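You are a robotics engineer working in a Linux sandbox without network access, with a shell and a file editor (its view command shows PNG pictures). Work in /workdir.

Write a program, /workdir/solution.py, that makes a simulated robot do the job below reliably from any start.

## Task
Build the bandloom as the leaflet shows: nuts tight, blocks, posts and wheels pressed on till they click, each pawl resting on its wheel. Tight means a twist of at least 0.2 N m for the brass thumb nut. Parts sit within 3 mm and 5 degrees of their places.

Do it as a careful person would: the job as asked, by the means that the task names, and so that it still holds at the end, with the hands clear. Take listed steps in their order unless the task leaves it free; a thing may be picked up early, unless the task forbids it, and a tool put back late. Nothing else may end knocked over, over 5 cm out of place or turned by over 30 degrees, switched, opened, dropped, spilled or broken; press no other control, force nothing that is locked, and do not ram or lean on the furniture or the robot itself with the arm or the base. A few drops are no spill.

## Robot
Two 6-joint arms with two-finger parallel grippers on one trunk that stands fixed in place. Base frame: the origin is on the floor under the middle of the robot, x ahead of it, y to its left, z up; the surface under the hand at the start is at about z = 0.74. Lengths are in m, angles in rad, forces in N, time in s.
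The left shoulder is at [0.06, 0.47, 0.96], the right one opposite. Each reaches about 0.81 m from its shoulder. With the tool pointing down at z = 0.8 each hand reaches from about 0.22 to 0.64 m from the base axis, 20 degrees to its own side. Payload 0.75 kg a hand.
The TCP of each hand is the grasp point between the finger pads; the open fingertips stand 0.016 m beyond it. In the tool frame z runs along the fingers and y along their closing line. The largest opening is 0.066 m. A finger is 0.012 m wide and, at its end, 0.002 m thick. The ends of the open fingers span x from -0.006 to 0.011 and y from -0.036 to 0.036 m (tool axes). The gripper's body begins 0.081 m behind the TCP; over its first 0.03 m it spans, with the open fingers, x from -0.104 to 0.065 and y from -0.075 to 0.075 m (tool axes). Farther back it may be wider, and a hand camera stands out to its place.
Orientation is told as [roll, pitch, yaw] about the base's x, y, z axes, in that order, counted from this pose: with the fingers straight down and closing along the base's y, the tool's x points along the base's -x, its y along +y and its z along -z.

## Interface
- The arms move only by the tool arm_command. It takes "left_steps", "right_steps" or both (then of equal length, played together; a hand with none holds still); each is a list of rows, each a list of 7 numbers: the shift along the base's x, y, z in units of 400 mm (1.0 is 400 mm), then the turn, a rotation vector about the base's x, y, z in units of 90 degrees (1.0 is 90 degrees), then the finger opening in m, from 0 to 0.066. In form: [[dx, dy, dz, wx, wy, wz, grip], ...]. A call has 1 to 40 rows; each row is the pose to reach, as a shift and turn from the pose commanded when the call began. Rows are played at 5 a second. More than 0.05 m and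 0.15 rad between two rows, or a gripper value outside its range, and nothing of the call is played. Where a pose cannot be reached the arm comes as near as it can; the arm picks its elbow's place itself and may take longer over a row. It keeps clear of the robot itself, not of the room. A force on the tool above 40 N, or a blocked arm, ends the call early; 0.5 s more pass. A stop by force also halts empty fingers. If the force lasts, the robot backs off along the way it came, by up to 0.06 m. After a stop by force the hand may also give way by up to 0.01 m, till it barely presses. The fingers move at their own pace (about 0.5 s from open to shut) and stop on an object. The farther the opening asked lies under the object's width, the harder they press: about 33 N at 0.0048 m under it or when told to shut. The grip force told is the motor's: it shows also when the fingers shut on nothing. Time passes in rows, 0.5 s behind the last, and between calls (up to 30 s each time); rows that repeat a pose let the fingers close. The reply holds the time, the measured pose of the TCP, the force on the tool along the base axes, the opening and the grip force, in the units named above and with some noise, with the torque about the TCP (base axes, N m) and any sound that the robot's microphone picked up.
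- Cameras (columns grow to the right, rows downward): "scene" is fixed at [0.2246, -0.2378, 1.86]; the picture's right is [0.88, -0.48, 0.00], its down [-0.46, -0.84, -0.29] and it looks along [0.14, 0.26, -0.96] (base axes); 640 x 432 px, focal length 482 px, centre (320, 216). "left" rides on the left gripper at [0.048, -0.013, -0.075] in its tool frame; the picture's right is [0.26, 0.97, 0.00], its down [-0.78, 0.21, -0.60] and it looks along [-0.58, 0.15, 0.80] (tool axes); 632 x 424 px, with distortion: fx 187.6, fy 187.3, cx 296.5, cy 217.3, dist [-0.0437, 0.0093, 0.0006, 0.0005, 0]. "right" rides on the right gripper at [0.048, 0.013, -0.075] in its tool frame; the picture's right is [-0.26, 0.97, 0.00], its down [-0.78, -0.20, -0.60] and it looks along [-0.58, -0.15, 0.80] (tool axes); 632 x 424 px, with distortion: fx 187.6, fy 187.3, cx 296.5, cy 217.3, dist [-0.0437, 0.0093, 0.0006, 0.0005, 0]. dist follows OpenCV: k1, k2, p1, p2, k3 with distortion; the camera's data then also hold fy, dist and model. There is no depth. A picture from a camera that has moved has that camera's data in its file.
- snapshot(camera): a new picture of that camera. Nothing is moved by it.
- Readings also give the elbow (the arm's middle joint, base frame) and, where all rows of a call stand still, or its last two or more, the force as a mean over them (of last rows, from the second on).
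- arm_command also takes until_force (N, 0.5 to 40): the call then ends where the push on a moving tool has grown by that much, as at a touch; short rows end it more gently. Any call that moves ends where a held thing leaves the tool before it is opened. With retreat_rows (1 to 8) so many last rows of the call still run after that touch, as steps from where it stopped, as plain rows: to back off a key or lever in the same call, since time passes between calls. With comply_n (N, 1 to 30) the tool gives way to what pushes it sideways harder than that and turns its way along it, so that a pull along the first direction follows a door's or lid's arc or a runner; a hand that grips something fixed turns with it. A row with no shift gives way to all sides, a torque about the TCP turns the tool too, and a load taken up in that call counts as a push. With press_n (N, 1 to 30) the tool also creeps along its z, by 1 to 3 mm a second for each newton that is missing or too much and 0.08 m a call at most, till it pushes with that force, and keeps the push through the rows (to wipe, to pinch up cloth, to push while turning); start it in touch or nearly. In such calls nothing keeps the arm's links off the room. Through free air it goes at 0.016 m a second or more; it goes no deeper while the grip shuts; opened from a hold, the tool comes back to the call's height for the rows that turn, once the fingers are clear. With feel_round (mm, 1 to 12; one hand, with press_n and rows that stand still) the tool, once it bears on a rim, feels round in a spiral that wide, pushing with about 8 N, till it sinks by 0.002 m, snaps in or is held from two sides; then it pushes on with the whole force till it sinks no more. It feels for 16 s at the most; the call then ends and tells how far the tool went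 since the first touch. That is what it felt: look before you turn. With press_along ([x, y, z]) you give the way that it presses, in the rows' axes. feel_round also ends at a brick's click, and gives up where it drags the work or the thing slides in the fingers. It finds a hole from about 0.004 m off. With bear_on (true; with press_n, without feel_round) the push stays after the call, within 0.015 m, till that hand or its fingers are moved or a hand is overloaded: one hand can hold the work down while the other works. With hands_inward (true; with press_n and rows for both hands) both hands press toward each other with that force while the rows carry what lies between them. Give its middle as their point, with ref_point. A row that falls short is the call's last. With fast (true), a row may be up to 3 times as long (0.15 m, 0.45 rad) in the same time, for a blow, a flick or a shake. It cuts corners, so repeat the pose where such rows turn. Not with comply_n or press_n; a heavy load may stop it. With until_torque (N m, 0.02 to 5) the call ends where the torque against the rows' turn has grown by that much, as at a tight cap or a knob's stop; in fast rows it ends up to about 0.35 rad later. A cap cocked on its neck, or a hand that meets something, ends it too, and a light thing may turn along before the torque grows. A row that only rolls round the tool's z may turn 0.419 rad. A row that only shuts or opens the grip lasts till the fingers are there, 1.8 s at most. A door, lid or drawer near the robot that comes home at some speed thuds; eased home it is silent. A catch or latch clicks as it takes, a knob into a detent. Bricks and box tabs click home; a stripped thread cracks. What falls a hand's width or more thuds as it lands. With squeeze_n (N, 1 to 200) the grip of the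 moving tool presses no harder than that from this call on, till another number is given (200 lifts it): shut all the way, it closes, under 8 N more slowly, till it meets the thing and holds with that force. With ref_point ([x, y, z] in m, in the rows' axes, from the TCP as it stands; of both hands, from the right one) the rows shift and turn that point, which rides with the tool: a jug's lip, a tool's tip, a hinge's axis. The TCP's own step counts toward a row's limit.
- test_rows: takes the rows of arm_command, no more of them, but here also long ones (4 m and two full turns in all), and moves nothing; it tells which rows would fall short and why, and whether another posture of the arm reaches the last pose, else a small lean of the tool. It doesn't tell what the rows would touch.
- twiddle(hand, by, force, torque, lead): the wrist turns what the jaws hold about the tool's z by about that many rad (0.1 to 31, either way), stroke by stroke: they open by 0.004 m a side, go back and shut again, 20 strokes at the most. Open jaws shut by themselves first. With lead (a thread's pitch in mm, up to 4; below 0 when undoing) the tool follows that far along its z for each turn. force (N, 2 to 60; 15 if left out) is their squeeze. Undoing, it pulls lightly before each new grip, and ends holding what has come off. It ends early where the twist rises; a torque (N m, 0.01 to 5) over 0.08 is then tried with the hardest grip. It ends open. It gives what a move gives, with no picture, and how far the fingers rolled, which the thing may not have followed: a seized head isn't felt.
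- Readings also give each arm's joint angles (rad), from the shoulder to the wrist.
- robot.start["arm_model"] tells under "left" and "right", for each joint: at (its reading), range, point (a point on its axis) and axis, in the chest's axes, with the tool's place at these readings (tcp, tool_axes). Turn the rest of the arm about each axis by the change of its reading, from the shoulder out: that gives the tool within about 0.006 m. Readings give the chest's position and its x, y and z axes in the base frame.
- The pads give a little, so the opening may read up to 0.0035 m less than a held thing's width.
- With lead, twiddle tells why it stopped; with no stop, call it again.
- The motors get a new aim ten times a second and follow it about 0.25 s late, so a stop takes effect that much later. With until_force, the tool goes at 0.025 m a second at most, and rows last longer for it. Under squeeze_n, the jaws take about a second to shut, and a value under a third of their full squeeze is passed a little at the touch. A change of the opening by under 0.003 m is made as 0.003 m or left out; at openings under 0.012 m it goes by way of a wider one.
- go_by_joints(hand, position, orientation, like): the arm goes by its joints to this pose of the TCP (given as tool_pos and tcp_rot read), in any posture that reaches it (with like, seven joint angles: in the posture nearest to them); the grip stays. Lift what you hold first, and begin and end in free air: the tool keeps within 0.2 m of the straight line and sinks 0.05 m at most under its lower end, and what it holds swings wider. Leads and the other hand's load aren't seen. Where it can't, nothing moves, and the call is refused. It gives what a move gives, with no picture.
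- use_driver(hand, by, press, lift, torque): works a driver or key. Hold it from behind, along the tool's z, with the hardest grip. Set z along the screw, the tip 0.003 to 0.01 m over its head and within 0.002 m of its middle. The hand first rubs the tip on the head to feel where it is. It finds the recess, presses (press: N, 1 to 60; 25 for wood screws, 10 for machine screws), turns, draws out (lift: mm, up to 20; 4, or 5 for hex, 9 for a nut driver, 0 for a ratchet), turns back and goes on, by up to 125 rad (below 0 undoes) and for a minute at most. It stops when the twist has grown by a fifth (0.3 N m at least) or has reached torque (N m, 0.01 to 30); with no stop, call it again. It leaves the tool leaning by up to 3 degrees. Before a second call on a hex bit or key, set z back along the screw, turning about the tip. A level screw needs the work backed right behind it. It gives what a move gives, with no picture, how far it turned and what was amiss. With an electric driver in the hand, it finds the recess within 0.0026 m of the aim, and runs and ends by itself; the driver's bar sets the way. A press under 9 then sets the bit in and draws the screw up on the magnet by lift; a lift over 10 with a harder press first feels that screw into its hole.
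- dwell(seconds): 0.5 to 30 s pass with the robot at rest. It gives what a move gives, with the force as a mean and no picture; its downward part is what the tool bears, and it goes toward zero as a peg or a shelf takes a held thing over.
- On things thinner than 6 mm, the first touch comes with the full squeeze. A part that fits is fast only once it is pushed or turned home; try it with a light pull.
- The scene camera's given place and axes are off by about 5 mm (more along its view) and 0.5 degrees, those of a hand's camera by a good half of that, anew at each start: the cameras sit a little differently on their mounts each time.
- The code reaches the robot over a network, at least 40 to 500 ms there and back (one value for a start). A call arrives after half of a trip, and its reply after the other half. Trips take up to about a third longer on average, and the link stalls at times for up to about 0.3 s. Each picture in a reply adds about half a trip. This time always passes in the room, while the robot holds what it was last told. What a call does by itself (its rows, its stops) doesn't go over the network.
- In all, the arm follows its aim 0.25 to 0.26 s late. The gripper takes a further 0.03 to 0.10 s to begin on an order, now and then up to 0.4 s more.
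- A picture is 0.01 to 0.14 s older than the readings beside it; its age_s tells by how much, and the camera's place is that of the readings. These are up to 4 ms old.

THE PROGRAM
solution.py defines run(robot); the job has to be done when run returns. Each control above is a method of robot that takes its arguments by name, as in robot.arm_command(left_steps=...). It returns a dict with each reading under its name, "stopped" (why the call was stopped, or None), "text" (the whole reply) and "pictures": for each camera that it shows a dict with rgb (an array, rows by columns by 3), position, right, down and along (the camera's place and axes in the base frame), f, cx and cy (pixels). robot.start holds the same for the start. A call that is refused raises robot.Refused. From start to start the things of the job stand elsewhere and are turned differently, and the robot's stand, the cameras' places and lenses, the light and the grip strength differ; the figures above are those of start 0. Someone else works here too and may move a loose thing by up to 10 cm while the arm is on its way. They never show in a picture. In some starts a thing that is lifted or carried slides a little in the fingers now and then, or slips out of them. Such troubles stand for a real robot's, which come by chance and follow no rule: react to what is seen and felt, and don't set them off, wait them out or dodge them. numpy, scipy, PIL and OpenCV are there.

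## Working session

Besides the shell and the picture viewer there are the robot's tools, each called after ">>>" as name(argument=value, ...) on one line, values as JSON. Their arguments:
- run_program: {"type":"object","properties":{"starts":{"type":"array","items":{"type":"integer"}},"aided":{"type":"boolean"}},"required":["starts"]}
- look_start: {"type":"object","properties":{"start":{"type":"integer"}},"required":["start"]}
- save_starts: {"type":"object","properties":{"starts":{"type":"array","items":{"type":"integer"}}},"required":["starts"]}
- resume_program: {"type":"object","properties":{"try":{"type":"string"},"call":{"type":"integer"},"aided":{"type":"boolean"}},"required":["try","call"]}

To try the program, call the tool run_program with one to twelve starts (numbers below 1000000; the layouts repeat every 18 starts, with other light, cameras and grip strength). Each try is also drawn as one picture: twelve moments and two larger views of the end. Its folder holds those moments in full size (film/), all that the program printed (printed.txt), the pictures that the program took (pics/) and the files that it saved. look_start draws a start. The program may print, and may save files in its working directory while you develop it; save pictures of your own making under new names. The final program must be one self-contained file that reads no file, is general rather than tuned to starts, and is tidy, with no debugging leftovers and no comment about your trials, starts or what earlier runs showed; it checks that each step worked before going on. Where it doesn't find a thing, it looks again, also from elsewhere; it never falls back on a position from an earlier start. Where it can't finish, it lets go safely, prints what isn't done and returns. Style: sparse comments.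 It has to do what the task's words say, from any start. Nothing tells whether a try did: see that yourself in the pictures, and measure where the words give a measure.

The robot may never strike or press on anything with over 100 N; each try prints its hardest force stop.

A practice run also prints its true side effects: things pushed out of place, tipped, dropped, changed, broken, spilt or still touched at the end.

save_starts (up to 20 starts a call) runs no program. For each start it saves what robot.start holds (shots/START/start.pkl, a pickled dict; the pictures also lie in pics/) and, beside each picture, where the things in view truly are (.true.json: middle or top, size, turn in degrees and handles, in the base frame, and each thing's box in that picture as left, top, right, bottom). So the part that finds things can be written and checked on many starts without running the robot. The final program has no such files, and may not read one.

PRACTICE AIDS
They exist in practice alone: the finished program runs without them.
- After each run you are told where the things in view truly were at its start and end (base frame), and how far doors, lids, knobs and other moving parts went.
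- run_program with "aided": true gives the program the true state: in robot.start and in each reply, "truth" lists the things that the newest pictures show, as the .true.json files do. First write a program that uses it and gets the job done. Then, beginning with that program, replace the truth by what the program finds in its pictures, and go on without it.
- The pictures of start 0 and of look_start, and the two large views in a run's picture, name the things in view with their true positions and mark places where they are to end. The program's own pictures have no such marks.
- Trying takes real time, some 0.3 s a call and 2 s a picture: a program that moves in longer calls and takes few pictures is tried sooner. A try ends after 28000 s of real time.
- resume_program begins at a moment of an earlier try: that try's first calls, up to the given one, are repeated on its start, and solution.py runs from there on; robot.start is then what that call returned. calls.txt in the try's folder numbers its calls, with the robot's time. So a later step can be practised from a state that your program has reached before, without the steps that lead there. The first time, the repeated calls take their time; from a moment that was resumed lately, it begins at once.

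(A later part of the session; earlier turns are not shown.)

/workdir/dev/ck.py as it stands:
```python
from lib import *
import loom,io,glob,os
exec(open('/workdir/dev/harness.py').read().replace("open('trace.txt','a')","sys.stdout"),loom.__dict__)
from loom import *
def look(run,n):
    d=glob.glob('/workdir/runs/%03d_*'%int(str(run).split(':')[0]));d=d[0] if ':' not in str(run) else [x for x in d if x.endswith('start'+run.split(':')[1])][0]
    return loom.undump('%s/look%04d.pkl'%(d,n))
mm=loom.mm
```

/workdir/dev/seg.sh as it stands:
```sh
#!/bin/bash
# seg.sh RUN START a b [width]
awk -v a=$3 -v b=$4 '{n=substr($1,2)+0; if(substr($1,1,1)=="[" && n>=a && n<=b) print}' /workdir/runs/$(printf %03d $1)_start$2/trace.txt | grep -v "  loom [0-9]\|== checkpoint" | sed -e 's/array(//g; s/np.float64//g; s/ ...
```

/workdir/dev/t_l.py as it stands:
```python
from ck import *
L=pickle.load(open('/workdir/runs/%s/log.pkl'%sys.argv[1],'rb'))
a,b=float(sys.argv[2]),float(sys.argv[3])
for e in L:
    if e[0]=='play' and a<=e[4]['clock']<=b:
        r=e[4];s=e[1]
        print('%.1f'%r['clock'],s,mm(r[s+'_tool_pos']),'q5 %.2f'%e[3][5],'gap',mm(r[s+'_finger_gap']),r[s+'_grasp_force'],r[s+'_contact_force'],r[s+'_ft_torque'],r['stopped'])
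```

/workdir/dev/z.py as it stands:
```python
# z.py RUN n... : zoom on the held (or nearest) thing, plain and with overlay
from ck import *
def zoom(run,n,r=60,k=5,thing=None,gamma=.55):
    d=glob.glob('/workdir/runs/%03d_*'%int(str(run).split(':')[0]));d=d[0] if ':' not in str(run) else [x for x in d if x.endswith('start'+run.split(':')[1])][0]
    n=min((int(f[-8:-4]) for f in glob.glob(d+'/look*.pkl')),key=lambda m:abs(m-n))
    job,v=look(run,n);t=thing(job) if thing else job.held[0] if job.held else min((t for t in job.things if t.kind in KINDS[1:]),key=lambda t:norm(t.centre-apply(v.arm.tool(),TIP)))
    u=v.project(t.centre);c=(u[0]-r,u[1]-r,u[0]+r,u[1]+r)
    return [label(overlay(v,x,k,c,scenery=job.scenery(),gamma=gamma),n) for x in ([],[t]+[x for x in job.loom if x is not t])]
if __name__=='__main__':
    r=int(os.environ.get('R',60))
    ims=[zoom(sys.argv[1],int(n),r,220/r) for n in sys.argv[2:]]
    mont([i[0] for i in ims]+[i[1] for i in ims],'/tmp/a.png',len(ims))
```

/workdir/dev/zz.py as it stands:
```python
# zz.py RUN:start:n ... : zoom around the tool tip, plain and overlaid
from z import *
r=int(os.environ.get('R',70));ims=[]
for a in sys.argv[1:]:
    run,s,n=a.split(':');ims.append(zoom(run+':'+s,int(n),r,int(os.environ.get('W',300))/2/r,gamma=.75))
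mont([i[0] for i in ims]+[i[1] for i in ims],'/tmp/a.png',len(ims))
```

>>> run_program(starts=[48,49,50,51,52,53,54,55,56,57])

```text
start 48: the program ran to its end; ended at 3298 s after 1524 calls; force stops 0; side effects: none; picture: runs/046_start48/film.png
truly, at the start (base frame, m): band loom base middle [0.527, 0.187, 0.779], turned -90.0 degrees; eared loom side middle [0.539, 0.654, 0.791], turned -25.0 degrees; plain loom side middle [0.491, 0.462, 0.786], turned -180.0 degrees; notched brace middle [0.557, -0.131, 0.76], turned 0.0 degrees; round warp beam middle [0.556, -0.014, 0.771], turned -90.0 degrees; notched brace middle [0.557, -0.177, 0.76], turned 0.0 degrees; round warp beam middle [0.556, -0.076, 0.771], turned -90.0 degrees; orange pawl middle [0.355, -0.175, 0.755], turned -180.0 degrees; orange pawl middle [0.355, -0.225, 0.755], turned -180.0 degrees; white rigid heddle middle [0.551, 0.384, 0.794], turned -90.0 degrees; yellow weft bobbin middle [0.419, -0.043, 0.776], turned 117.0 degrees; brass thumb nut middle [0.303, 0.344, 0.752], turned -82.0 degrees; brass thumb nut middle [0.343, 0.269, 0.756], turned -172.0 degrees; black ratchet wheel middle [0.337, -0.021, 0.763], turned -23.0 degrees; black ratchet wheel middle [0.31, -0.101, 0.761], turned -118.0 degrees; bearing block middle [0.332, 0.038, 0.756], turned 30.0 degrees
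truly, at the end (base frame, m): band loom base middle [0.468, 0.199, 0.779], turned -101.0 degrees; eared loom side middle [0.383, 0.217, 0.809], turned -102.0 degrees; plain loom side middle [0.503, 0.192, 0.802], turned 79.0 degrees; notched brace middle [0.459, 0.257, 0.806], turned -11.0 degrees; round warp beam middle [0.417, 0.092, 0.816], turned -101.0 degrees; notched brace middle [0.436, 0.15, 0.806], turned 169.0 degrees; round warp beam middle [0.464, 0.318, 0.816], turned 79.0 degrees; orange pawl middle [0.335, 0.126, 0.844], turned -102.0 degrees; orange pawl middle [0.374, 0.319, 0.844], turned 78.0 degrees; white rigid heddle middle [0.448, 0.203, 0.84], turned -102.0 degrees; yellow weft bobbin middle [0.548, 0.112, 0.792], turned 164.0 degrees; brass thumb nut middle [0.409, 0.211, 0.782], turned -14.0 degrees; brass thumb nut middle [0.487, 0.195, 0.782], turned -56.0 degrees; black ratchet wheel middle [0.32, 0.112, 0.816], turned -101.0 degrees; black ratchet wheel middle [0.367, 0.337, 0.816], turned -90.0 degrees; bearing block middle [0.505, 0.075, 0.839], turned 79.0 degrees
undone []

start 49: the program ran to its end; ended at 3610 s after 1604 calls; force stops 0; side effects: none; picture: runs/046_start49/film.png
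truly, at the start (base frame, m): band loom base middle [0.526, 0.2, 0.779], turned -90.0 degrees; eared loom side middle [0.534, 0.6, 0.793], turned 177.0 degrees; plain loom side middle [0.49, 0.475, 0.786], turned 180.0 degrees; notched brace middle [0.555, -0.118, 0.76], turned 0.0 degrees; round warp beam middle [0.554, -0.001, 0.771], turned -90.0 degrees; notched brace middle [0.639, -0.16, 0.76], turned 4.0 degrees; round warp beam middle [0.554, -0.063, 0.771], turned -90.0 degrees; orange pawl middle [0.353, -0.162, 0.755], turned -180.0 degrees; orange pawl middle [0.334, -0.202, 0.755], turned -160.0 degrees; white rigid heddle middle [0.55, 0.397, 0.794], turned -90.0 degrees; yellow weft bobbin middle [0.486, -0.256, 0.767], turned 75.0 degrees; brass thumb nut middle [0.326, 0.407, 0.756], turned -26.0 degrees; brass thumb nut middle [0.356, 0.342, 0.756], turned -8.0 degrees; black ratchet wheel middle [0.364, 0.063, 0.763], turned -5.0 degrees; black ratchet wheel middle [0.349, -0.039, 0.763], turned 157.0 degrees; bearing block middle [0.32, 0.142, 0.756], turned 37.0 degrees
truly, at the end (base frame, m): band loom base middle [0.468, 0.19, 0.779], turned -96.0 degrees; eared loom side middle [0.382, 0.2, 0.809], turned -96.0 degrees; plain loom side middle [0.504, 0.186, 0.802], turned 84.0 degrees; notched brace middle [0.442, 0.138, 0.806], turned -7.0 degrees; round warp beam middle [0.453, 0.308, 0.816], turned -97.0 degrees; notched brace middle [0.453, 0.247, 0.806], turned -7.0 degrees; round warp beam middle [0.427, 0.079, 0.816], turned -96.0 degrees; orange pawl middle [0.342, 0.105, 0.844], turned -96.0 degrees; orange pawl middle [0.363, 0.302, 0.844], turned 83.0 degrees; white rigid heddle middle [0.448, 0.193, 0.84], turned -97.0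 degrees; yellow weft bobbin middle [0.555, 0.11, 0.792], turned -165.0 degrees; brass thumb nut middle [0.487, 0.188, 0.782], turned -41.0 degrees; brass thumb nut middle [0.408, 0.197, 0.782], turned 25.0 degrees; black ratchet wheel middle [0.355, 0.319, 0.816], turned -97.0 degrees; black ratchet wheel middle [0.328, 0.09, 0.816], turned -97.0 degrees; bearing block middle [0.354, 0.087, 0.839], turned 83.0 degrees
undone []

start 50: the program ran to its end; ended at 3633 s after 1601 calls; force stops 0; side effects: none; picture: runs/046_start50/film.png
truly, at the start (base frame, m): band loom base middle [0.525, 0.1, 0.779], turned -90.0 degrees; eared loom side middle [0.477, 0.497, 0.793], turned 0.0 degrees; plain loom side middle [0.49, 0.375, 0.786], turned -180.0 degrees; notched brace middle [0.555, -0.218, 0.76], turned 0.0 degrees; round warp beam middle [0.554, -0.101, 0.771], turned -90.0 degrees; notched brace middle [0.555, -0.264, 0.76], turned 0.0 degrees; round warp beam middle [0.554, -0.163, 0.771], turned -90.0 degrees; orange pawl middle [0.353, -0.262, 0.755], turned -180.0 degrees; orange pawl middle [0.305, -0.327, 0.746], turned 84.0 degrees; white rigid heddle middle [0.55, 0.297, 0.794], turned -90.0 degrees; yellow weft bobbin middle [0.398, -0.359, 0.767], turned -114.0 degrees; brass thumb nut middle [0.37, 0.124, 0.756], turned 169.0 degrees; brass thumb nut middle [0.365, 0.212, 0.756], turned -154.0 degrees; black ratchet wheel middle [0.343, -0.18, 0.763], turned -29.0 degrees; black ratchet wheel middle [0.356, 0.058, 0.763], turned -50.0 degrees; bearing block middle [0.31, -0.097, 0.754], turned -90.0 degrees
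truly, at the end (base frame, m): band loom base middle [0.447, 0.114, 0.779], turned -91.0 degrees; eared loom side middle [0.361, 0.115, 0.809], turned -91.0 degrees; plain loom side middle [0.484, 0.113, 0.802], turned 89.0 degrees; notched brace middle [0.427, 0.169, 0.806], turned -1.0 degrees; round warp beam middle [0.417, -0.001, 0.816], turned -91.0 degrees; notched brace middle [0.426, 0.059, 0.806], turned -1.0 degrees; round warp beam middle [0.422, 0.229, 0.816], turned 89.0 degrees; orange pawl middle [0.331, 0.214, 0.844], turned 89.0 degrees; orange pawl middle [0.505, -0.242, 0.755], turned 117.0 degrees; white rigid heddle middle [0.553, 0.296, 0.794], turned -90.0 degrees; yellow weft bobbin middle [0.398, -0.359, 0.767], turned -114.0 degrees; brass thumb nut middle [0.387, 0.115, 0.782], turned -14.0 degrees; brass thumb nut middle [0.467, 0.114, 0.782], turned -146.0 degrees; black ratchet wheel middle [0.323, 0.23, 0.816], turned 89.0 degrees; black ratchet wheel middle [0.318, 0.001, 0.816], turned -91.0 degrees; bearing block middle [0.511, 0.228, 0.839], turned -91.0 degrees
undone ['pawl', 'post', 'post', 'bobbin', 'heddle']

start 51: the program ran to its end; ended at 3954 s after 1404 calls; force stops 0; side effects: none; picture: runs/046_start51/film.png
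truly, at the start (base frame, m): band loom base middle [0.525, 0.2, 0.779], turned -90.0 degrees; eared loom side middle [0.54, 0.593, 0.793], turned 5.0 degrees; plain loom side middle [0.49, 0.475, 0.786], turned -180.0 degrees; notched brace middle [0.555, -0.118, 0.76], turned 0.0 degrees; round warp beam middle [0.554, -0.001, 0.771], turned -90.0 degrees; notched brace middle [0.555, -0.164, 0.76], turned 0.0 degrees; round warp beam middle [0.554, -0.063, 0.771], turned -90.0 degrees; orange pawl middle [0.353, -0.162, 0.755], turned -180.0 degrees; orange pawl middle [0.343, -0.205, 0.755], turned -157.0 degrees; white rigid heddle middle [0.55, 0.397, 0.794], turned -90.0 degrees; yellow weft bobbin middle [0.478, -0.216, 0.776], turned -90.0 degrees; brass thumb nut middle [0.377, 0.306, 0.756], turned 27.0 degrees; brass thumb nut middle [0.32, 0.268, 0.756], turned 123.0 degrees; black ratchet wheel middle [0.357, 0.021, 0.763], turned -18.0 degrees; black ratchet wheel middle [0.341, 0.178, 0.763], turned 57.0 degrees; bearing block middle [0.423, -0.029, 0.756], turned -91.0 degrees
truly, at the end (base frame, m): band loom base middle [0.453, 0.223, 0.779], turned -100.0 degrees; eared loom side middle [0.368, 0.238, 0.809], turned -100.0 degrees; plain loom side middle [0.489, 0.216, 0.802], turned 80.0 degrees; notched brace middle [0.443, 0.28, 0.806], turned -10.0 degrees; round warp beam middle [0.406, 0.115, 0.816], turned -100.0 degrees; notched brace middle [0.424, 0.172, 0.806], turned -10.0 degrees; round warp beam middle [0.446, 0.341, 0.816], turned 80.0 degrees; orange pawl middle [0.352, -0.161, 0.755], turned 180.0 degrees; orange pawl middle [0.342, -0.203, 0.755], turned -157.0 degrees; white rigid heddle middle [0.549, 0.398, 0.794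], turned -90.0 degrees; yellow weft bobbin middle [0.477, -0.215, 0.776], turned -90.0 degrees; brass thumb nut middle [0.473, 0.219, 0.782], turned 18.0 degrees; brass thumb nut middle [0.394, 0.233, 0.782], turned -73.0 degrees; black ratchet wheel middle [0.356, 0.022, 0.763], turned -18.0 degrees; black ratchet wheel middle [0.363, -0.299, 0.754], turned 59.0 degrees; bearing block middle [0.494, 0.099, 0.839], turned 80.0 degrees
undone ['block', 'wheel', 'wheel', 'pawl', 'pawl', 'post', 'post', 'bobbin', 'heddle']

start 52: the program ran to its end; ended at 3430 s after 1602 calls; force stops 1, the hardest at 45 N; side effects: none; picture: runs/046_start52/film.png
truly, at the start (base frame, m): band loom base middle [0.525, 0.2, 0.779], turned -90.0 degrees; eared loom side middle [0.537, 0.643, 0.794], turned 167.0 degrees; plain loom side middle [0.49, 0.475, 0.786], turned -180.0 degrees; notched brace middle [0.555, -0.118, 0.76], turned 0.0 degrees; round warp beam middle [0.554, -0.001, 0.771], turned -90.0 degrees; notched brace middle [0.555, -0.164, 0.76], turned 0.0 degrees; round warp beam middle [0.554, -0.063, 0.771], turned -90.0 degrees; orange pawl middle [0.353, -0.162, 0.755], turned -180.0 degrees; orange pawl middle [0.347, -0.126, 0.755], turned -10.0 degrees; white rigid heddle middle [0.55, 0.397, 0.794], turned -90.0 degrees; yellow weft bobbin middle [0.334, -0.287, 0.755], turned 169.0 degrees; brass thumb nut middle [0.379, 0.217, 0.756], turned 111.0 degrees; brass thumb nut middle [0.306, 0.252, 0.749], turned 34.0 degrees; black ratchet wheel middle [0.316, 0.114, 0.763], turned -118.0 degrees; black ratchet wheel middle [0.348, -0.044, 0.763], turned 72.0 degrees; bearing block middle [0.382, 0.3, 0.756], turned -32.0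 degrees
truly, at the end (base frame, m): band loom base middle [0.451, 0.212, 0.779], turned -98.0 degrees; eared loom side middle [0.366, 0.224, 0.809], turned -98.0 degrees; plain loom side middle [0.488, 0.207, 0.802], turned 82.0 degrees; notched brace middle [0.423, 0.161, 0.806], turned -8.0 degrees; round warp beam middle [0.409, 0.102, 0.816], turned -98.0 degrees; notched brace middle [0.438, 0.269, 0.806], turned -8.0 degrees; round warp beam middle [0.44, 0.33, 0.816], turned 82.0 degrees; orange pawl middle [0.322, 0.13, 0.844], turned -98.0 degrees; orange pawl middle [0.349, 0.326, 0.844], turned 82.0 degrees; white rigid heddle middle [0.431, 0.215, 0.84], turned -98.0 degrees; yellow weft bobbin middle [0.536, 0.13, 0.792], turned -149.0 degrees; brass thumb nut middle [0.471, 0.21, 0.782], turned 171.0 degrees; brass thumb nut middle [0.391, 0.22, 0.782], turned 18.0 degrees; black ratchet wheel middle [0.311, 0.115, 0.816], turned 82.0 degrees; black ratchet wheel middle [0.342, 0.343, 0.816], turned -98.0 degrees; bearing block middle [0.366, 0.34, 0.839], turned -98.0 degrees
undone []

start 53: the program ran to its end; ended at 3378 s after 1461 calls; force stops 0; side effects: none; picture: runs/046_start53/film.png
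truly, at the start (base frame, m): band loom base middle [0.486, 0.225, 0.779], turned -173.0 degrees; eared loom side middle [0.485, 0.654, 0.792], turned 17.0 degrees; plain loom side middle [0.49, 0.475, 0.786], turned -180.0 degrees; notched brace middle [0.555, -0.118, 0.76], turned 0.0 degrees; round warp beam middle [0.554, -0.001, 0.771], turned -90.0 degrees; notched brace middle [0.555, -0.164, 0.76], turned 0.0 degrees; round warp beam middle [0.554, -0.063, 0.771], turned -90.0 degrees; orange pawl middle [0.353, -0.162, 0.755], turned 180.0 degrees; orange pawl middle [0.353, -0.212, 0.755], turned -180.0 degrees; white rigid heddle middle [0.55, 0.397, 0.794], turned -90.0 degrees; yellow weft bobbin middle [0.478, -0.216, 0.776], turned -90.0 degrees; brass thumb nut middle [0.303, 0.435, 0.748], turned 138.0 degrees; brass thumb nut middle [0.4, 0.415, 0.756], turned 95.0 degrees; black ratchet wheel middle [0.352, -0.012, 0.763], turned -90.0 degrees; black ratchet wheel middle [0.305, -0.093, 0.761], turned 153.0 degrees; bearing block middle [0.393, 0.045, 0.756], turned -132.0 degrees
truly, at the end (base frame, m): band loom base middle [0.5, 0.202, 0.779], turned 177.0 degrees; eared loom side middle [0.503, 0.288, 0.809], turned 178.0 degrees; plain loom side middle [0.498, 0.165, 0.802], turned -2.0 degrees; notched brace middle [0.556, 0.22, 0.806], turned -92.0 degrees; round warp beam middle [0.616, 0.224, 0.816], turned 178.0 degrees; notched brace middle [0.445, 0.224, 0.806], turned -92.0 degrees; round warp beam middle [0.386, 0.234, 0.816], turned -2.0 degrees; orange pawl middle [0.603, 0.314, 0.844], turned -2.0 degrees; orange pawl middle [0.405, 0.321, 0.844], turned 178.0 degrees; white rigid heddle middle [0.55, 0.392, 0.794], turned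 -90.0 degrees; yellow weft bobbin middle [0.477, -0.216, 0.776], turned -90.0 degrees; brass thumb nut middle [0.502, 0.262, 0.782], turned -61.0 degrees; brass thumb nut middle [0.499, 0.182, 0.782], turned 118.0 degrees; black ratchet wheel middle [0.39, 0.333, 0.816], turned -2.0 degrees; black ratchet wheel middle [0.619, 0.323, 0.816], turned 178.0 degrees; bearing block middle [0.389, 0.308, 0.839], turned -2.0 degrees
undone ['post', 'bobbin', 'heddle']

start 54: the program ran to its end; ended at 3843 s after 1569 calls; force stops 0; side effects: none; picture: runs/046_start54/film.png
truly, at the start (base frame, m): band loom base middle [0.53, 0.092, 0.779], turned -90.0 degrees; eared loom side middle [0.431, 0.501, 0.793], turned 174.0 degrees; plain loom side middle [0.495, 0.367, 0.786], turned 180.0 degrees; notched brace middle [0.559, -0.226, 0.76], turned 0.0 degrees; round warp beam middle [0.558, -0.109, 0.771], turned -90.0 degrees; notched brace middle [0.593, -0.264, 0.76], turned -4.0 degrees; round warp beam middle [0.558, -0.171, 0.771], turned -90.0 degrees; orange pawl middle [0.357, -0.269, 0.755], turned 180.0 degrees; orange pawl middle [0.394, -0.363, 0.752], turned -107.0 degrees; white rigid heddle middle [0.555, 0.289, 0.794], turned -90.0 degrees; yellow weft bobbin middle [0.444, -0.389, 0.755], turned 178.0 degrees; brass thumb nut middle [0.359, 0.233, 0.756], turned 171.0 degrees; brass thumb nut middle [0.311, 0.344, 0.749], turned 175.0 degrees; black ratchet wheel middle [0.313, 0.107, 0.762], turned 105.0 degrees; black ratchet wheel middle [0.334, -0.192, 0.763], turned -144.0 degrees; bearing block middle [0.38, -0.073, 0.756], turned 170.0 degrees
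truly, at the end (base frame, m): band loom base middle [0.438, 0.112, 0.779], turned -95.0 degrees; eared loom side middle [0.352, 0.119, 0.809], turned -95.0 degrees; plain loom side middle [0.474, 0.108, 0.802], turned 85.0 degrees; notched brace middle [0.422, 0.168, 0.806], turned -5.0 degrees; round warp beam middle [0.401, 0.0, 0.816], turned -95.0 degrees; notched brace middle [0.413, 0.059, 0.806], turned -5.0 degrees; round warp beam middle [0.421, 0.229, 0.816], turned 85.0 degrees; orange pawl middle [0.314, 0.023, 0.844], turned -95.0 degrees; orange pawl middle [0.329, 0.221, 0.844], turned 85.0 degrees; white rigid heddle middle [0.417, 0.113, 0.84], turned -95.0 degrees; yellow weft bobbin middle [0.527, 0.033, 0.792], turned 18.0 degrees; brass thumb nut middle [0.457, 0.11, 0.782], turned -110.0 degrees; brass thumb nut middle [0.378, 0.117, 0.782], turned -14.0 degrees; black ratchet wheel middle [0.302, 0.008, 0.816], turned 85.0 degrees; black ratchet wheel middle [0.322, 0.237, 0.816], turned -95.0 degrees; bearing block middle [0.489, -0.009, 0.839], turned 86.0 degrees
undone []

start 55: the program ran to its end; ended at 3139 s after 1441 calls; force stops 0; side effects: none; picture: runs/046_start55/film.png
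truly, at the start (base frame, m): band loom base middle [0.525, 0.2, 0.779], turned -90.0 degrees; eared loom side middle [0.479, 0.647, 0.793], turned -151.0 degrees; plain loom side middle [0.49, 0.475, 0.786], turned 180.0 degrees; notched brace middle [0.555, -0.118, 0.76], turned 0.0 degrees; round warp beam middle [0.554, -0.001, 0.771], turned -90.0 degrees; notched brace middle [0.555, -0.164, 0.76], turned 0.0 degrees; round warp beam middle [0.554, -0.063, 0.771], turned -90.0 degrees; orange pawl middle [0.353, -0.162, 0.755], turned -180.0 degrees; orange pawl middle [0.378, 0.028, 0.755], turned -95.0 degrees; white rigid heddle middle [0.55, 0.397, 0.794], turned -90.0 degrees; yellow weft bobbin middle [0.322, -0.256, 0.767], turned -6.0 degrees; brass thumb nut middle [0.384, 0.411, 0.756], turned -78.0 degrees; brass thumb nut middle [0.34, 0.251, 0.756], turned 172.0 degrees; black ratchet wheel middle [0.32, 0.062, 0.763], turned -21.0 degrees; black ratchet wheel middle [0.308, -0.097, 0.761], turned 60.0 degrees; bearing block middle [0.322, 0.169, 0.756], turned -90.0 degrees
truly, at the end (base frame, m): band loom base middle [0.483, 0.213, 0.779], turned -89.0 degrees; eared loom side middle [0.397, 0.211, 0.809], turned -89.0 degrees; plain loom side middle [0.52, 0.214, 0.802], turned 91.0 degrees; notched brace middle [0.461, 0.267, 0.806], turned 1.0 degrees; round warp beam middle [0.454, 0.327, 0.816], turned -89.0 degrees; notched brace middle [0.464, 0.157, 0.806], turned -179.0 degrees; round warp beam middle [0.459, 0.097, 0.816], turned -89.0 degrees; orange pawl middle [0.368, 0.111, 0.844], turned -89.0 degrees; orange pawl middle [0.365, 0.309, 0.844], turned 91.0 degrees; white rigid heddle middle [0.464, 0.212, 0.84], turned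 -89.0 degrees; yellow weft bobbin middle [0.58, 0.145, 0.792], turned 130.0 degrees; brass thumb nut middle [0.423, 0.212, 0.782], turned 161.0 degrees; brass thumb nut middle [0.503, 0.214, 0.782], turned -129.0 degrees; black ratchet wheel middle [0.36, 0.096, 0.816], turned 91.0 degrees; black ratchet wheel middle [0.355, 0.325, 0.816], turned -89.0 degrees; bearing block middle [0.383, 0.096, 0.839], turned -89.0 degrees
undone []

start 56: the program ran to its end; ended at 3047 s after 1488 calls; force stops 0; side effects: none; picture: runs/046_start56/film.png
truly, at the start (base frame, m): band loom base middle [0.576, 0.15, 0.779], turned -90.0 degrees; eared loom side middle [0.578, 0.576, 0.793], turned -163.0 degrees; plain loom side middle [0.54, 0.425, 0.786], turned 180.0 degrees; notched brace middle [0.605, -0.168, 0.76], turned 0.0 degrees; round warp beam middle [0.604, -0.051, 0.771], turned -90.0 degrees; notched brace middle [0.605, -0.214, 0.76], turned 0.0 degrees; round warp beam middle [0.604, -0.113, 0.771], turned -90.0 degrees; orange pawl middle [0.403, -0.212, 0.755], turned -180.0 degrees; orange pawl middle [0.381, -0.279, 0.755], turned 147.0 degrees; white rigid heddle middle [0.6, 0.347, 0.794], turned -90.0 degrees; yellow weft bobbin middle [0.561, -0.287, 0.776], turned 66.0 degrees; brass thumb nut middle [0.373, 0.28, 0.756], turned -4.0 degrees; brass thumb nut middle [0.355, 0.405, 0.749], turned -13.0 degrees; black ratchet wheel middle [0.381, -0.071, 0.763], turned -173.0 degrees; black ratchet wheel middle [0.48, -0.284, 0.763], turned -112.0 degrees; bearing block middle [0.366, 0.231, 0.756], turned 3.0 degrees
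truly, at the end (base frame, m): band loom base middle [0.489, 0.164, 0.779], turned -91.0 degrees; eared loom side middle [0.402, 0.164, 0.809], turned -91.0 degrees; plain loom side middle [0.525, 0.163, 0.802], turned 89.0 degrees; notched brace middle [0.468, 0.219, 0.806], turned -1.0 degrees; round warp beam middle [0.459, 0.049, 0.816], turned -91.0 degrees; notched brace middle [0.467, 0.109, 0.806], turned 180.0 degrees; round warp beam middle [0.463, 0.279, 0.816], turned -91.0 degrees; orange pawl middle [0.373, 0.263, 0.844], turned 89.0 degrees; orange pawl middle [0.372, 0.066, 0.844], turned -91.0 degrees; white rigid heddle middle [0.468, 0.164, 0.84], turned 89.0 degrees; yellow weft bobbin middle [0.583, 0.093, 0.792], turned 47.0 degrees; brass thumb nut middle [0.508, 0.164, 0.782], turned 75.0 degrees; brass thumb nut middle [0.428, 0.165, 0.782], turned -89.0 degrees; black ratchet wheel middle [0.364, 0.28, 0.816], turned -91.0 degrees; black ratchet wheel middle [0.36, 0.05, 0.816], turned 89.0 degrees; bearing block middle [0.549, 0.048, 0.839], turned -91.0 degrees
undone []

start 57: the program ran to its end; ended at 3631 s after 1533 calls; force stops 0; side effects: none; picture: runs/046_start57/film.png
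truly, at the start (base frame, m): band loom base middle [0.526, 0.2, 0.779], turned -90.0 degrees; eared loom side middle [0.535, 0.632, 0.793], turned 29.0 degrees; plain loom side middle [0.49, 0.475, 0.786], turned 180.0 degrees; notched brace middle [0.555, -0.118, 0.76], turned 0.0 degrees; round warp beam middle [0.554, -0.001, 0.771], turned -90.0 degrees; notched brace middle [0.554, -0.151, 0.76], turned -175.0 degrees; round warp beam middle [0.554, -0.063, 0.771], turned -90.0 degrees; orange pawl middle [0.353, -0.162, 0.755], turned -180.0 degrees; orange pawl middle [0.406, -0.255, 0.752], turned -101.0 degrees; white rigid heddle middle [0.55, 0.397, 0.794], turned -90.0 degrees; yellow weft bobbin middle [0.478, -0.216, 0.776], turned -90.0 degrees; brass thumb nut middle [0.306, 0.387, 0.75], turned -145.0 degrees; brass thumb nut middle [0.325, 0.313, 0.756], turned 100.0 degrees; black ratchet wheel middle [0.322, -0.09, 0.763], turned 69.0 degrees; black ratchet wheel middle [0.307, 0.147, 0.761], turned -121.0 degrees; bearing block middle [0.369, 0.089, 0.756], turned 0.0 degrees
truly, at the end (base frame, m): band loom base middle [0.477, 0.227, 0.779], turned -95.0 degrees; eared loom side middle [0.391, 0.235, 0.809], turned -95.0 degrees; plain loom side middle [0.513, 0.223, 0.802], turned 85.0 degrees; notched brace middle [0.462, 0.283, 0.806], turned -5.0 degrees; round warp beam middle [0.46, 0.344, 0.816], turned -95.0 degrees; notched brace middle [0.452, 0.174, 0.806], turned -5.0 degrees; round warp beam middle [0.439, 0.114, 0.816], turned -95.0 degrees; orange pawl middle [0.369, 0.336, 0.844], turned 85.0 degrees; orange pawl middle [0.402, -0.256, 0.751], turned -92.0 degrees; white rigid heddle middle [0.548, 0.404, 0.794],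 turned -91.0 degrees; yellow weft bobbin middle [0.469, -0.208, 0.776], turned -91.0 degrees; brass thumb nut middle [0.497, 0.225, 0.782], turned 115.0 degrees; brass thumb nut middle [0.417, 0.232, 0.782], turned -34.0 degrees; black ratchet wheel middle [0.362, 0.352, 0.816], turned 85.0 degrees; black ratchet wheel middle [0.341, 0.123, 0.816], turned 85.0 degrees; bearing block middle [0.364, 0.122, 0.839], turned -96.0 degrees
undone ['pawl', 'post', 'post', 'bobbin', 'heddle']
```

```bash
cd /workdir; grep "MISHAP\|GAVE\|END" runs/046_*/trace.txt | sed 's/runs.046_start//; s/.trace.txt//' | cut -c1-150
```

```text
48:[947] MISHAP the block is not where it was
48:[1524] END cpu 187 mem 761 UNDONE []
49:[1438] MISHAP the post is not where it was
49:[1604] END cpu 224 mem 956 UNDONE []
50:[321] MISHAP the eared side does not go in
50:[531] MISHAP the nut does not come tight
50:[601] MISHAP the fingers missed the nut
50:[1408] MISHAP the pawl is not where it was
50:[1426] MISHAP the right arm stopped: something is in its way
50:[1451] MISHAP the fingers missed the pawl
50:[1469] MISHAP the right arm stopped: something is in its way
50:[1488] MISHAP the right arm stopped: something is in its way
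50:[1508] MISHAP the right arm stopped: something is in its way
50:[1528] MISHAP the right arm stopped: something is in its way
50:[1578] MISHAP the fingers missed the pawl
50:[1578] GAVE UP the fingers missed the pawl
50:[1601] END cpu 212 mem 935 UNDONE ['pawl', 'post', 'post', 'bobbin', 'heddle']
51:[119] MISHAP the wheel slipped out
51:[980] MISHAP the block slipped out
51:[1056] MISHAP the fingers missed the block
51:[1092] MISHAP the fingers missed the block
51:[1161] MISHAP the block slipped out
51:[1242] MISHAP the fingers missed the block
51:[1279] MISHAP the block is not where it was
51:[1309] MISHAP the block is not where it was
51:[1404] MISHAP no block is to be found
51:[1404] GAVE UP no block is to be found
51:[1404] END cpu 238 mem 933 UNDONE ['block', 'wheel', 'wheel', 'pawl', 'pawl', 'post', 'post', 'bobbin', 'heddle']
52:[839] MISHAP the block is not where it was
52:[988] MISHAP the fingers missed the block
52:[1138] MISHAP the fingers missed the wheel
52:[1526] MISHAP the left arm stopped: stopped in row 8 (left hand): the force on the tool passed its limit at 45 N (the readings are from after the s
52:[1602] END cpu 185 mem 945 UNDONE []
53:[487] MISHAP the nut does not come to lie right in the hand
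53:[1069] MISHAP no way for the left arm
53:[1071] MISHAP no way for the left arm
53:[1390] MISHAP no way to move the post
53:[1409] MISHAP no way to move the post
53:[1428] MISHAP no way to move the post
53:[1446] MISHAP no way to move the post
53:[1458] MISHAP the post cannot be got at
53:[1459] MISHAP the post cannot be got at
53:[1460] MISHAP the post cannot be got at
53:[1461] MISHAP the post cannot be got at
53:[1461] GAVE UP the post cannot be got at
53:[1461] END cpu 189 mem 937 UNDONE ['post', 'bobbin', 'heddle']
54:[811] MISHAP the block is not where it was
54:[1344] MISHAP no way to move the post
54:[1364] MISHAP no way to move the post
54:[1382] MISHAP no way to move the post
54:[1407] MISHAP the post slipped out
54:[1569] END cpu 208 mem 930 UNDONE []
55:[1317] MISHAP the bobbin is not where it was
55:[1441] END cpu 191 mem 791 UNDONE []
56:[1004] MISHAP no way to move the block
56:[1488] END cpu 182 mem 774 UNDONE []
57:[276] MISHAP the nut does not come to lie right in the hand
57:[643] MISHAP no way for the left arm
57:[1229] MISHAP the pawl is not where it was
57:[1413] MISHAP no pawl is to be found
57:[1447] MISHAP the pawl cannot be got at
57:[1448] MISHAP the pawl cannot be got at
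57:[1464] MISHAP no way to move the pawl
57:[1472] MISHAP no way to move the pawl
57:[1531] MISHAP the pawl cannot be got at
57:[1532] MISHAP the pawl cannot be got at
57:[1533] MISHAP the pawl cannot be got at
57:[1533] GAVE UP the pawl cannot be got at
57:[1533] END cpu 290 mem 833 UNDONE ['pawl', 'post', 'post', 'bobbin', 'heddle']
```

```bash
cd /workdir; dev/seg.sh 46 50 1400 1601 150 | grep -v "orient"; grep "^\[9[0-9]\]\|^\[1[0-9][0-9]\]" runs/046_start50/trace.txt | grep "pla \|lost\|refind\|search" | cut -c1-200
```

```text
[1406] near 0.62 0.60 1 -7 -5 -323 -144 -82
[1406] refind post 0.02 [([ 0.6717, -0.3592, 0.7464]), (0.6), (0.23)), ([ 0.6716, -0.3586, 0.746 ]), (0.62), 1.0)]
[1406] plan pawl 6.1 ['R17', 'L12']
[1408] seen 3.3 -0.6 0.1 -27.0 6.7 -0.6 fit 0.30
[1408] MISHAP the pawl is not where it was
[1410] loom fit 0.75 0.75 1.9 0.6 -0.0 0.0 -0.0 3.0
[1410] lost pawl [ 0.3074 -0.3361 0.7446]
[1420] near 0.58 0.58 -3 1 2 -48 -8 11
[1420] refind pawl 0.02 [([ 0.3045, -0.3348, 0.7458]), (0.58), 1.0)]
[1420] plan pawl 2.9 ['R8']
[1422] seen -0.7 -0.5 -0.5 18.9 24.5 16.3 fit 0.57
[1424] seen -0.0 -0.0 -0.0 -31.2 4.1 -8.9 fit 0.60
[1426] MISHAP the right arm stopped: something is in its way
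[1429] loom fit 0.76 0.76 0.2 -0.3 -0.0 0.0 0.0 -0.5
[1429] lost pawl [ 0.3037 -0.3353 0.7451]
[1440] near 0.55 0.55 -0 1 -1 67 120 -8
[1440] refind pawl 0.02 [([ 0.3035, -0.3344, 0.7443]), (0.55), 1.0)]
[1440] plan pawl 7.2 ['R8', 'L17', 'R12']
[1442] seen -0.0 -0.2 -0.1 11.4 27.8 12.3 fit 0.59
[1444] seen -0.1 -0.7 0.2 -26.2 32.0 11.0 fit 0.52
[1449] close right pawl miss 0.7 1.7 -5.9 -8.4 6.0 1.5 gap 17.5 8.4 0.0
[1451] MISHAP the fingers missed the pawl
[1453] loom fit 0.76 0.76 0.0 0.1 -0.0 0.0 -0.0 0.7
[1453] lost pawl [ 0.3031 -0.3352 0.7441]
[1463] near 0.60 0.60 1 0 1 -21 -99 -12
[1463] refind pawl 0.02 [([ 0.3038, -0.3348, 0.7452]), (0.6), 1.0)]
[1463] plan pawl 2.4 ['R8']
[1465] seen -0.6 0.0 -0.4 1.7 -31.9 -1.0 fit 0.60
[1467] seen 0.5 -0.2 -0.5 10.0 -24.8 0.5 fit 0.59
[1469] MISHAP the right arm stopped: something is in its way
[1472] loom fit 0.76 0.76 0.0 0.0 -0.0 0.0 -0.0 1.0
[1472] lost pawl [ 0.3037 -0.335 0.7446]
[1482] near 0.60 0.60 0 0 0 9 -47 -4
[1482] refind pawl 0.02 [([ 0.304 , -0.3345, 0.7452]), (0.6), 1.0)]
[1482] plan pawl 4.3 ['R8']
[1484] seen -0.4 -1.2 -0.2 -12.7 15.1 6.0 fit 0.59
[1486] seen 0.2 0.5 -0.1 -14.5 2.4 -0.9 fit 0.63
[1488] MISHAP the right arm stopped: something is in its way
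[1491] loom fit 0.76 0.76 0.1 0.1 -0.0 0.0 -0.0 -0.4
[1491] lost pawl [ 0.3037 -0.3352 0.7446]
[1502] near 0.62 0.62 -0 1 -0 23 59 -7
[1502] refind pawl 0.02 [([ 0.3036, -0.3345, 0.7446]), (0.62), 1.0)]
[1502] plan pawl 4.1 ['R8']
[1504] seen -0.2 -0.4 -0.3 3.1 -25.4 5.9 fit 0.59
[1506] seen 0.6 -0.0 -0.2 1.8 -31.8 -1.7 fit 0.59
[1508] MISHAP the right arm stopped: something is in its way
[1511] loom fit 0.75 0.75 0.0 0.0 -0.0 -0.0 -0.0 -1.2
[1511] lost pawl [ 0.3039 -0.335 0.7443]
[1522] near 0.57 0.57 -1 1 1 23 115 -16
[1522] refind pawl 0.02 [([ 0.3032, -0.3342, 0.7451]), (0.57), 1.0)]
[1522] plan pawl 4.6 ['R8']
[1524] seen 0.2 -0.4 -0.2 2.7 -42.9 10.4 fit 0.63
[1526] seen 0.1 -0.1 -0.2 1.9 -26.2 6.3 fit 0.62
[1528] MISHAP the right arm stopped: something is in its way
[1531] loom fit 0.76 0.76 0.0 -0.1 -0.0 0.0 0.0 0.2
[1531] lost pawl [ 0.3032 -0.3347 0.7448]
[1541] near 0.63 0.63 1 0 -0 -56 -28 -7
[1541] refind pawl 0.02 [([ 0.3039, -0.3345, 0.7441]), (0.63), 1.0)]
[1541] plan pawl 7.7 ['R8', 'L17', 'R12']
[1543] seen -0.0 0.8 -0.3 13.0 -10.5 -0.5 fit 0.59
[1545] seen 0.9 -0.7 -0.0 2.7 -16.8 7.5 fit 0.56
[1551] close right pawl miss -1.9 -0.4 -4.0 2.8 -5.1 -3.5 gap 7.3 8.4 33.0
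[1553] hold 1.0 0.5 0.8 -33.3 8.2 -16.5 fit 0.58
[1553] plan pawl 6.4 ['R7', 'L17', 'R12']
[1555] hold -0.9 -0.3 0.4 25.3 -111.4 -24.6 fit 0.55
[1557] across fit 0.64
[1562] close left pawl miss 0.2 -0.1 -0.2 0.4 -0.2 -4.5 gap 16.0 17.2 33.0
[1566] hold -0.8 -0.3 -1.5 -3.3 -20.9 -3.5 fit 0.49
[1566] plan pawl 4.2 ['L16', 'R12']
[1568] hold 0.0 0.1 -0.7 -3.6 -26.4 10.4 fit 0.66
[1570] across fit 0.55
[1576] close right pawl miss -0.8 -2.9 -1.0 3.5 3.2 3.8 gap 0.0 12.0 24.4
[1578] MISHAP the fingers missed the pawl
[1578] GAVE UP the fingers missed the pawl
[1579] aside [ 0.5053 -0.2502 0. ] 48 50 37 33 37 43 45 46 44 36 31 36 [0.93 0.93 1.02 1.06 1.01 0.95 0.93 0.93 0.94 1.02 1.08 1.02]
[1579] plan pawl 3.0 ['L16', 'R8']
[1581] hold 2.9 -1.1 -6.5 -201.4 -470.7 -121.1 fit 0.64
[1583] across fit 0.62
[1589] close right pawl miss 0.5 -1.1 0.3 1.7 1.6 1.3 gap 7.5 8.4 33.3
[1593] hold -1.3 1.1 -1.2 -5.8 -19.8 -9.6 fit 0.62
[1593] plan pawl 0.2 ['R8']
[1596] hold 0.0 0.2 0.1 -4.2 2.2 -7.2 fit 0.66
[1601] END cpu 212 mem 935 UNDONE ['pawl', 'post', 'post', 'bobbin', 'heddle']
[100] refind pawl 0.11 [(array([ 0.3074, -0.3361,  0.7446]), np.float64(0.53), 1.0)]
[100] lost bobbin [ 0.3978 -0.3602  0.7676]
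[110] refind bobbin 0.02 []
[122] refind bobbin 0.11 [(array([ 0.3982, -0.3614,  0.7662]), np.float64(0.48), np.float64(-0.06))]
[122] lost block [ 0.3064 -0.0993  0.7514]
[134] refind block 0.02 [(array([ 0.3077, -0.0997,  0.7507]), np.float64(0.55), 1.0)]
```

```bash
cd /workdir/dev; R=120 W=400 python zz.py 46:50:1424 46:50:1467 46:50:1486 46:50:1526; t(){ sed -n ${1}p ../runs/046_start50/calls.txt | cut -d' ' -f2; }; python t_l.py 046_start50 $(t 1421) $(t 1427);  python t_l.py 046_start50 $(t 1466) $(t 1470); python t_l.py 046_start50 $(t 1485) $(t 1489); python t_l.py 046_start50 $(t 1525) $(t 1529)
```

```text
3169.3 right 311.4 -272.1 830.3 q5 -0.50 gap 18.0 0.1 [-2.2, -2.8, 0.4] [0.04, -0.06, -0.04] None
3172.1 right 307.3 -296.8 788.4 q5 -0.52 gap 18.0 0.0 [-1.6, -0.4, 0.6] [-0.05, -0.02, -0.03] None
3174.8 right 305.5 -308.4 764.5 q5 -0.49 gap 18.0 0.0 [0.4, -0.5, 0.6] [0.04, 0.05, 0.04] None
3177.1 right 306.1 -309.0 762.2 q5 -0.47 gap 17.7 0.1 [-1.6, 2.4, 15.2] [-0.02, -0.15, 0.12] None
3179.4 right 311.1 -292.1 793.0 q5 -0.49 gap 18.0 0.0 [-2.1, -1.6, -0.3] [0.06, -0.09, -0.04] None
3294.7 right 302.3 -296.4 783.7 q5 -0.45 gap 18.5 0.1 [2.2, 2.2, -1.2] [-0.08, 0.01, 0.0] None
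3297.5 right 301.2 -309.8 763.6 q5 -0.40 gap 18.5 0.1 [1.9, 0.0, -1.3] [0.01, -0.04, 0.03] None
3299.8 right 301.1 -309.9 761.4 q5 -0.39 gap 18.0 0.2 [-2.1, 3.6, 17.0] [-0.23, -0.09, -0.11] None
3302.2 right 302.4 -291.2 790.8 q5 -0.42 gap 18.5 0.0 [0.7, 0.8, -0.9] [-0.02, 0.07, 0.05] None
3338.1 right 307.7 -298.7 786.0 q5 -0.52 gap 18.7 0.0 [0.4, 0.2, -1.3] [0.0, -0.08, -0.07] None
3340.8 right 304.7 -308.6 764.3 q5 -0.50 gap 18.7 0.0 [1.1, 0.6, -1.0] [0.0, 0.07, 0.03] None
3343.1 right 305.1 -308.9 762.7 q5 -0.50 gap 18.2 0.1 [-1.1, 2.3, 18.9] [-0.17, -0.05, 0.02] None
3345.4 right 307.6 -290.4 792.7 q5 -0.51 gap 18.7 0.0 [-2.0, -1.1, 0.5] [0.04, -0.05, 0.0] None
3446.6 right 303.8 -296.8 785.7 q5 -0.50 gap 18.0 0.0 [0.9, 0.2, -1.1] [0.05, -0.09, 0.04] None
3449.3 right 301.2 -309.4 764.0 q5 -0.44 gap 18.0 0.0 [-0.7, -0.2, -1.4] [0.06, -0.07, 0.0] None
3451.8 right 302.3 -309.1 762.2 q5 -0.44 gap 17.5 0.1 [-3.6, 3.4, 19.2] [-0.21, -0.07, -0.04] None
3454.1 right 302.8 -292.8 792.2 q5 -0.47 gap 18.0 0.1 [-1.7, -2.2, -0.2] [0.02, -0.05, -0.02] None
```

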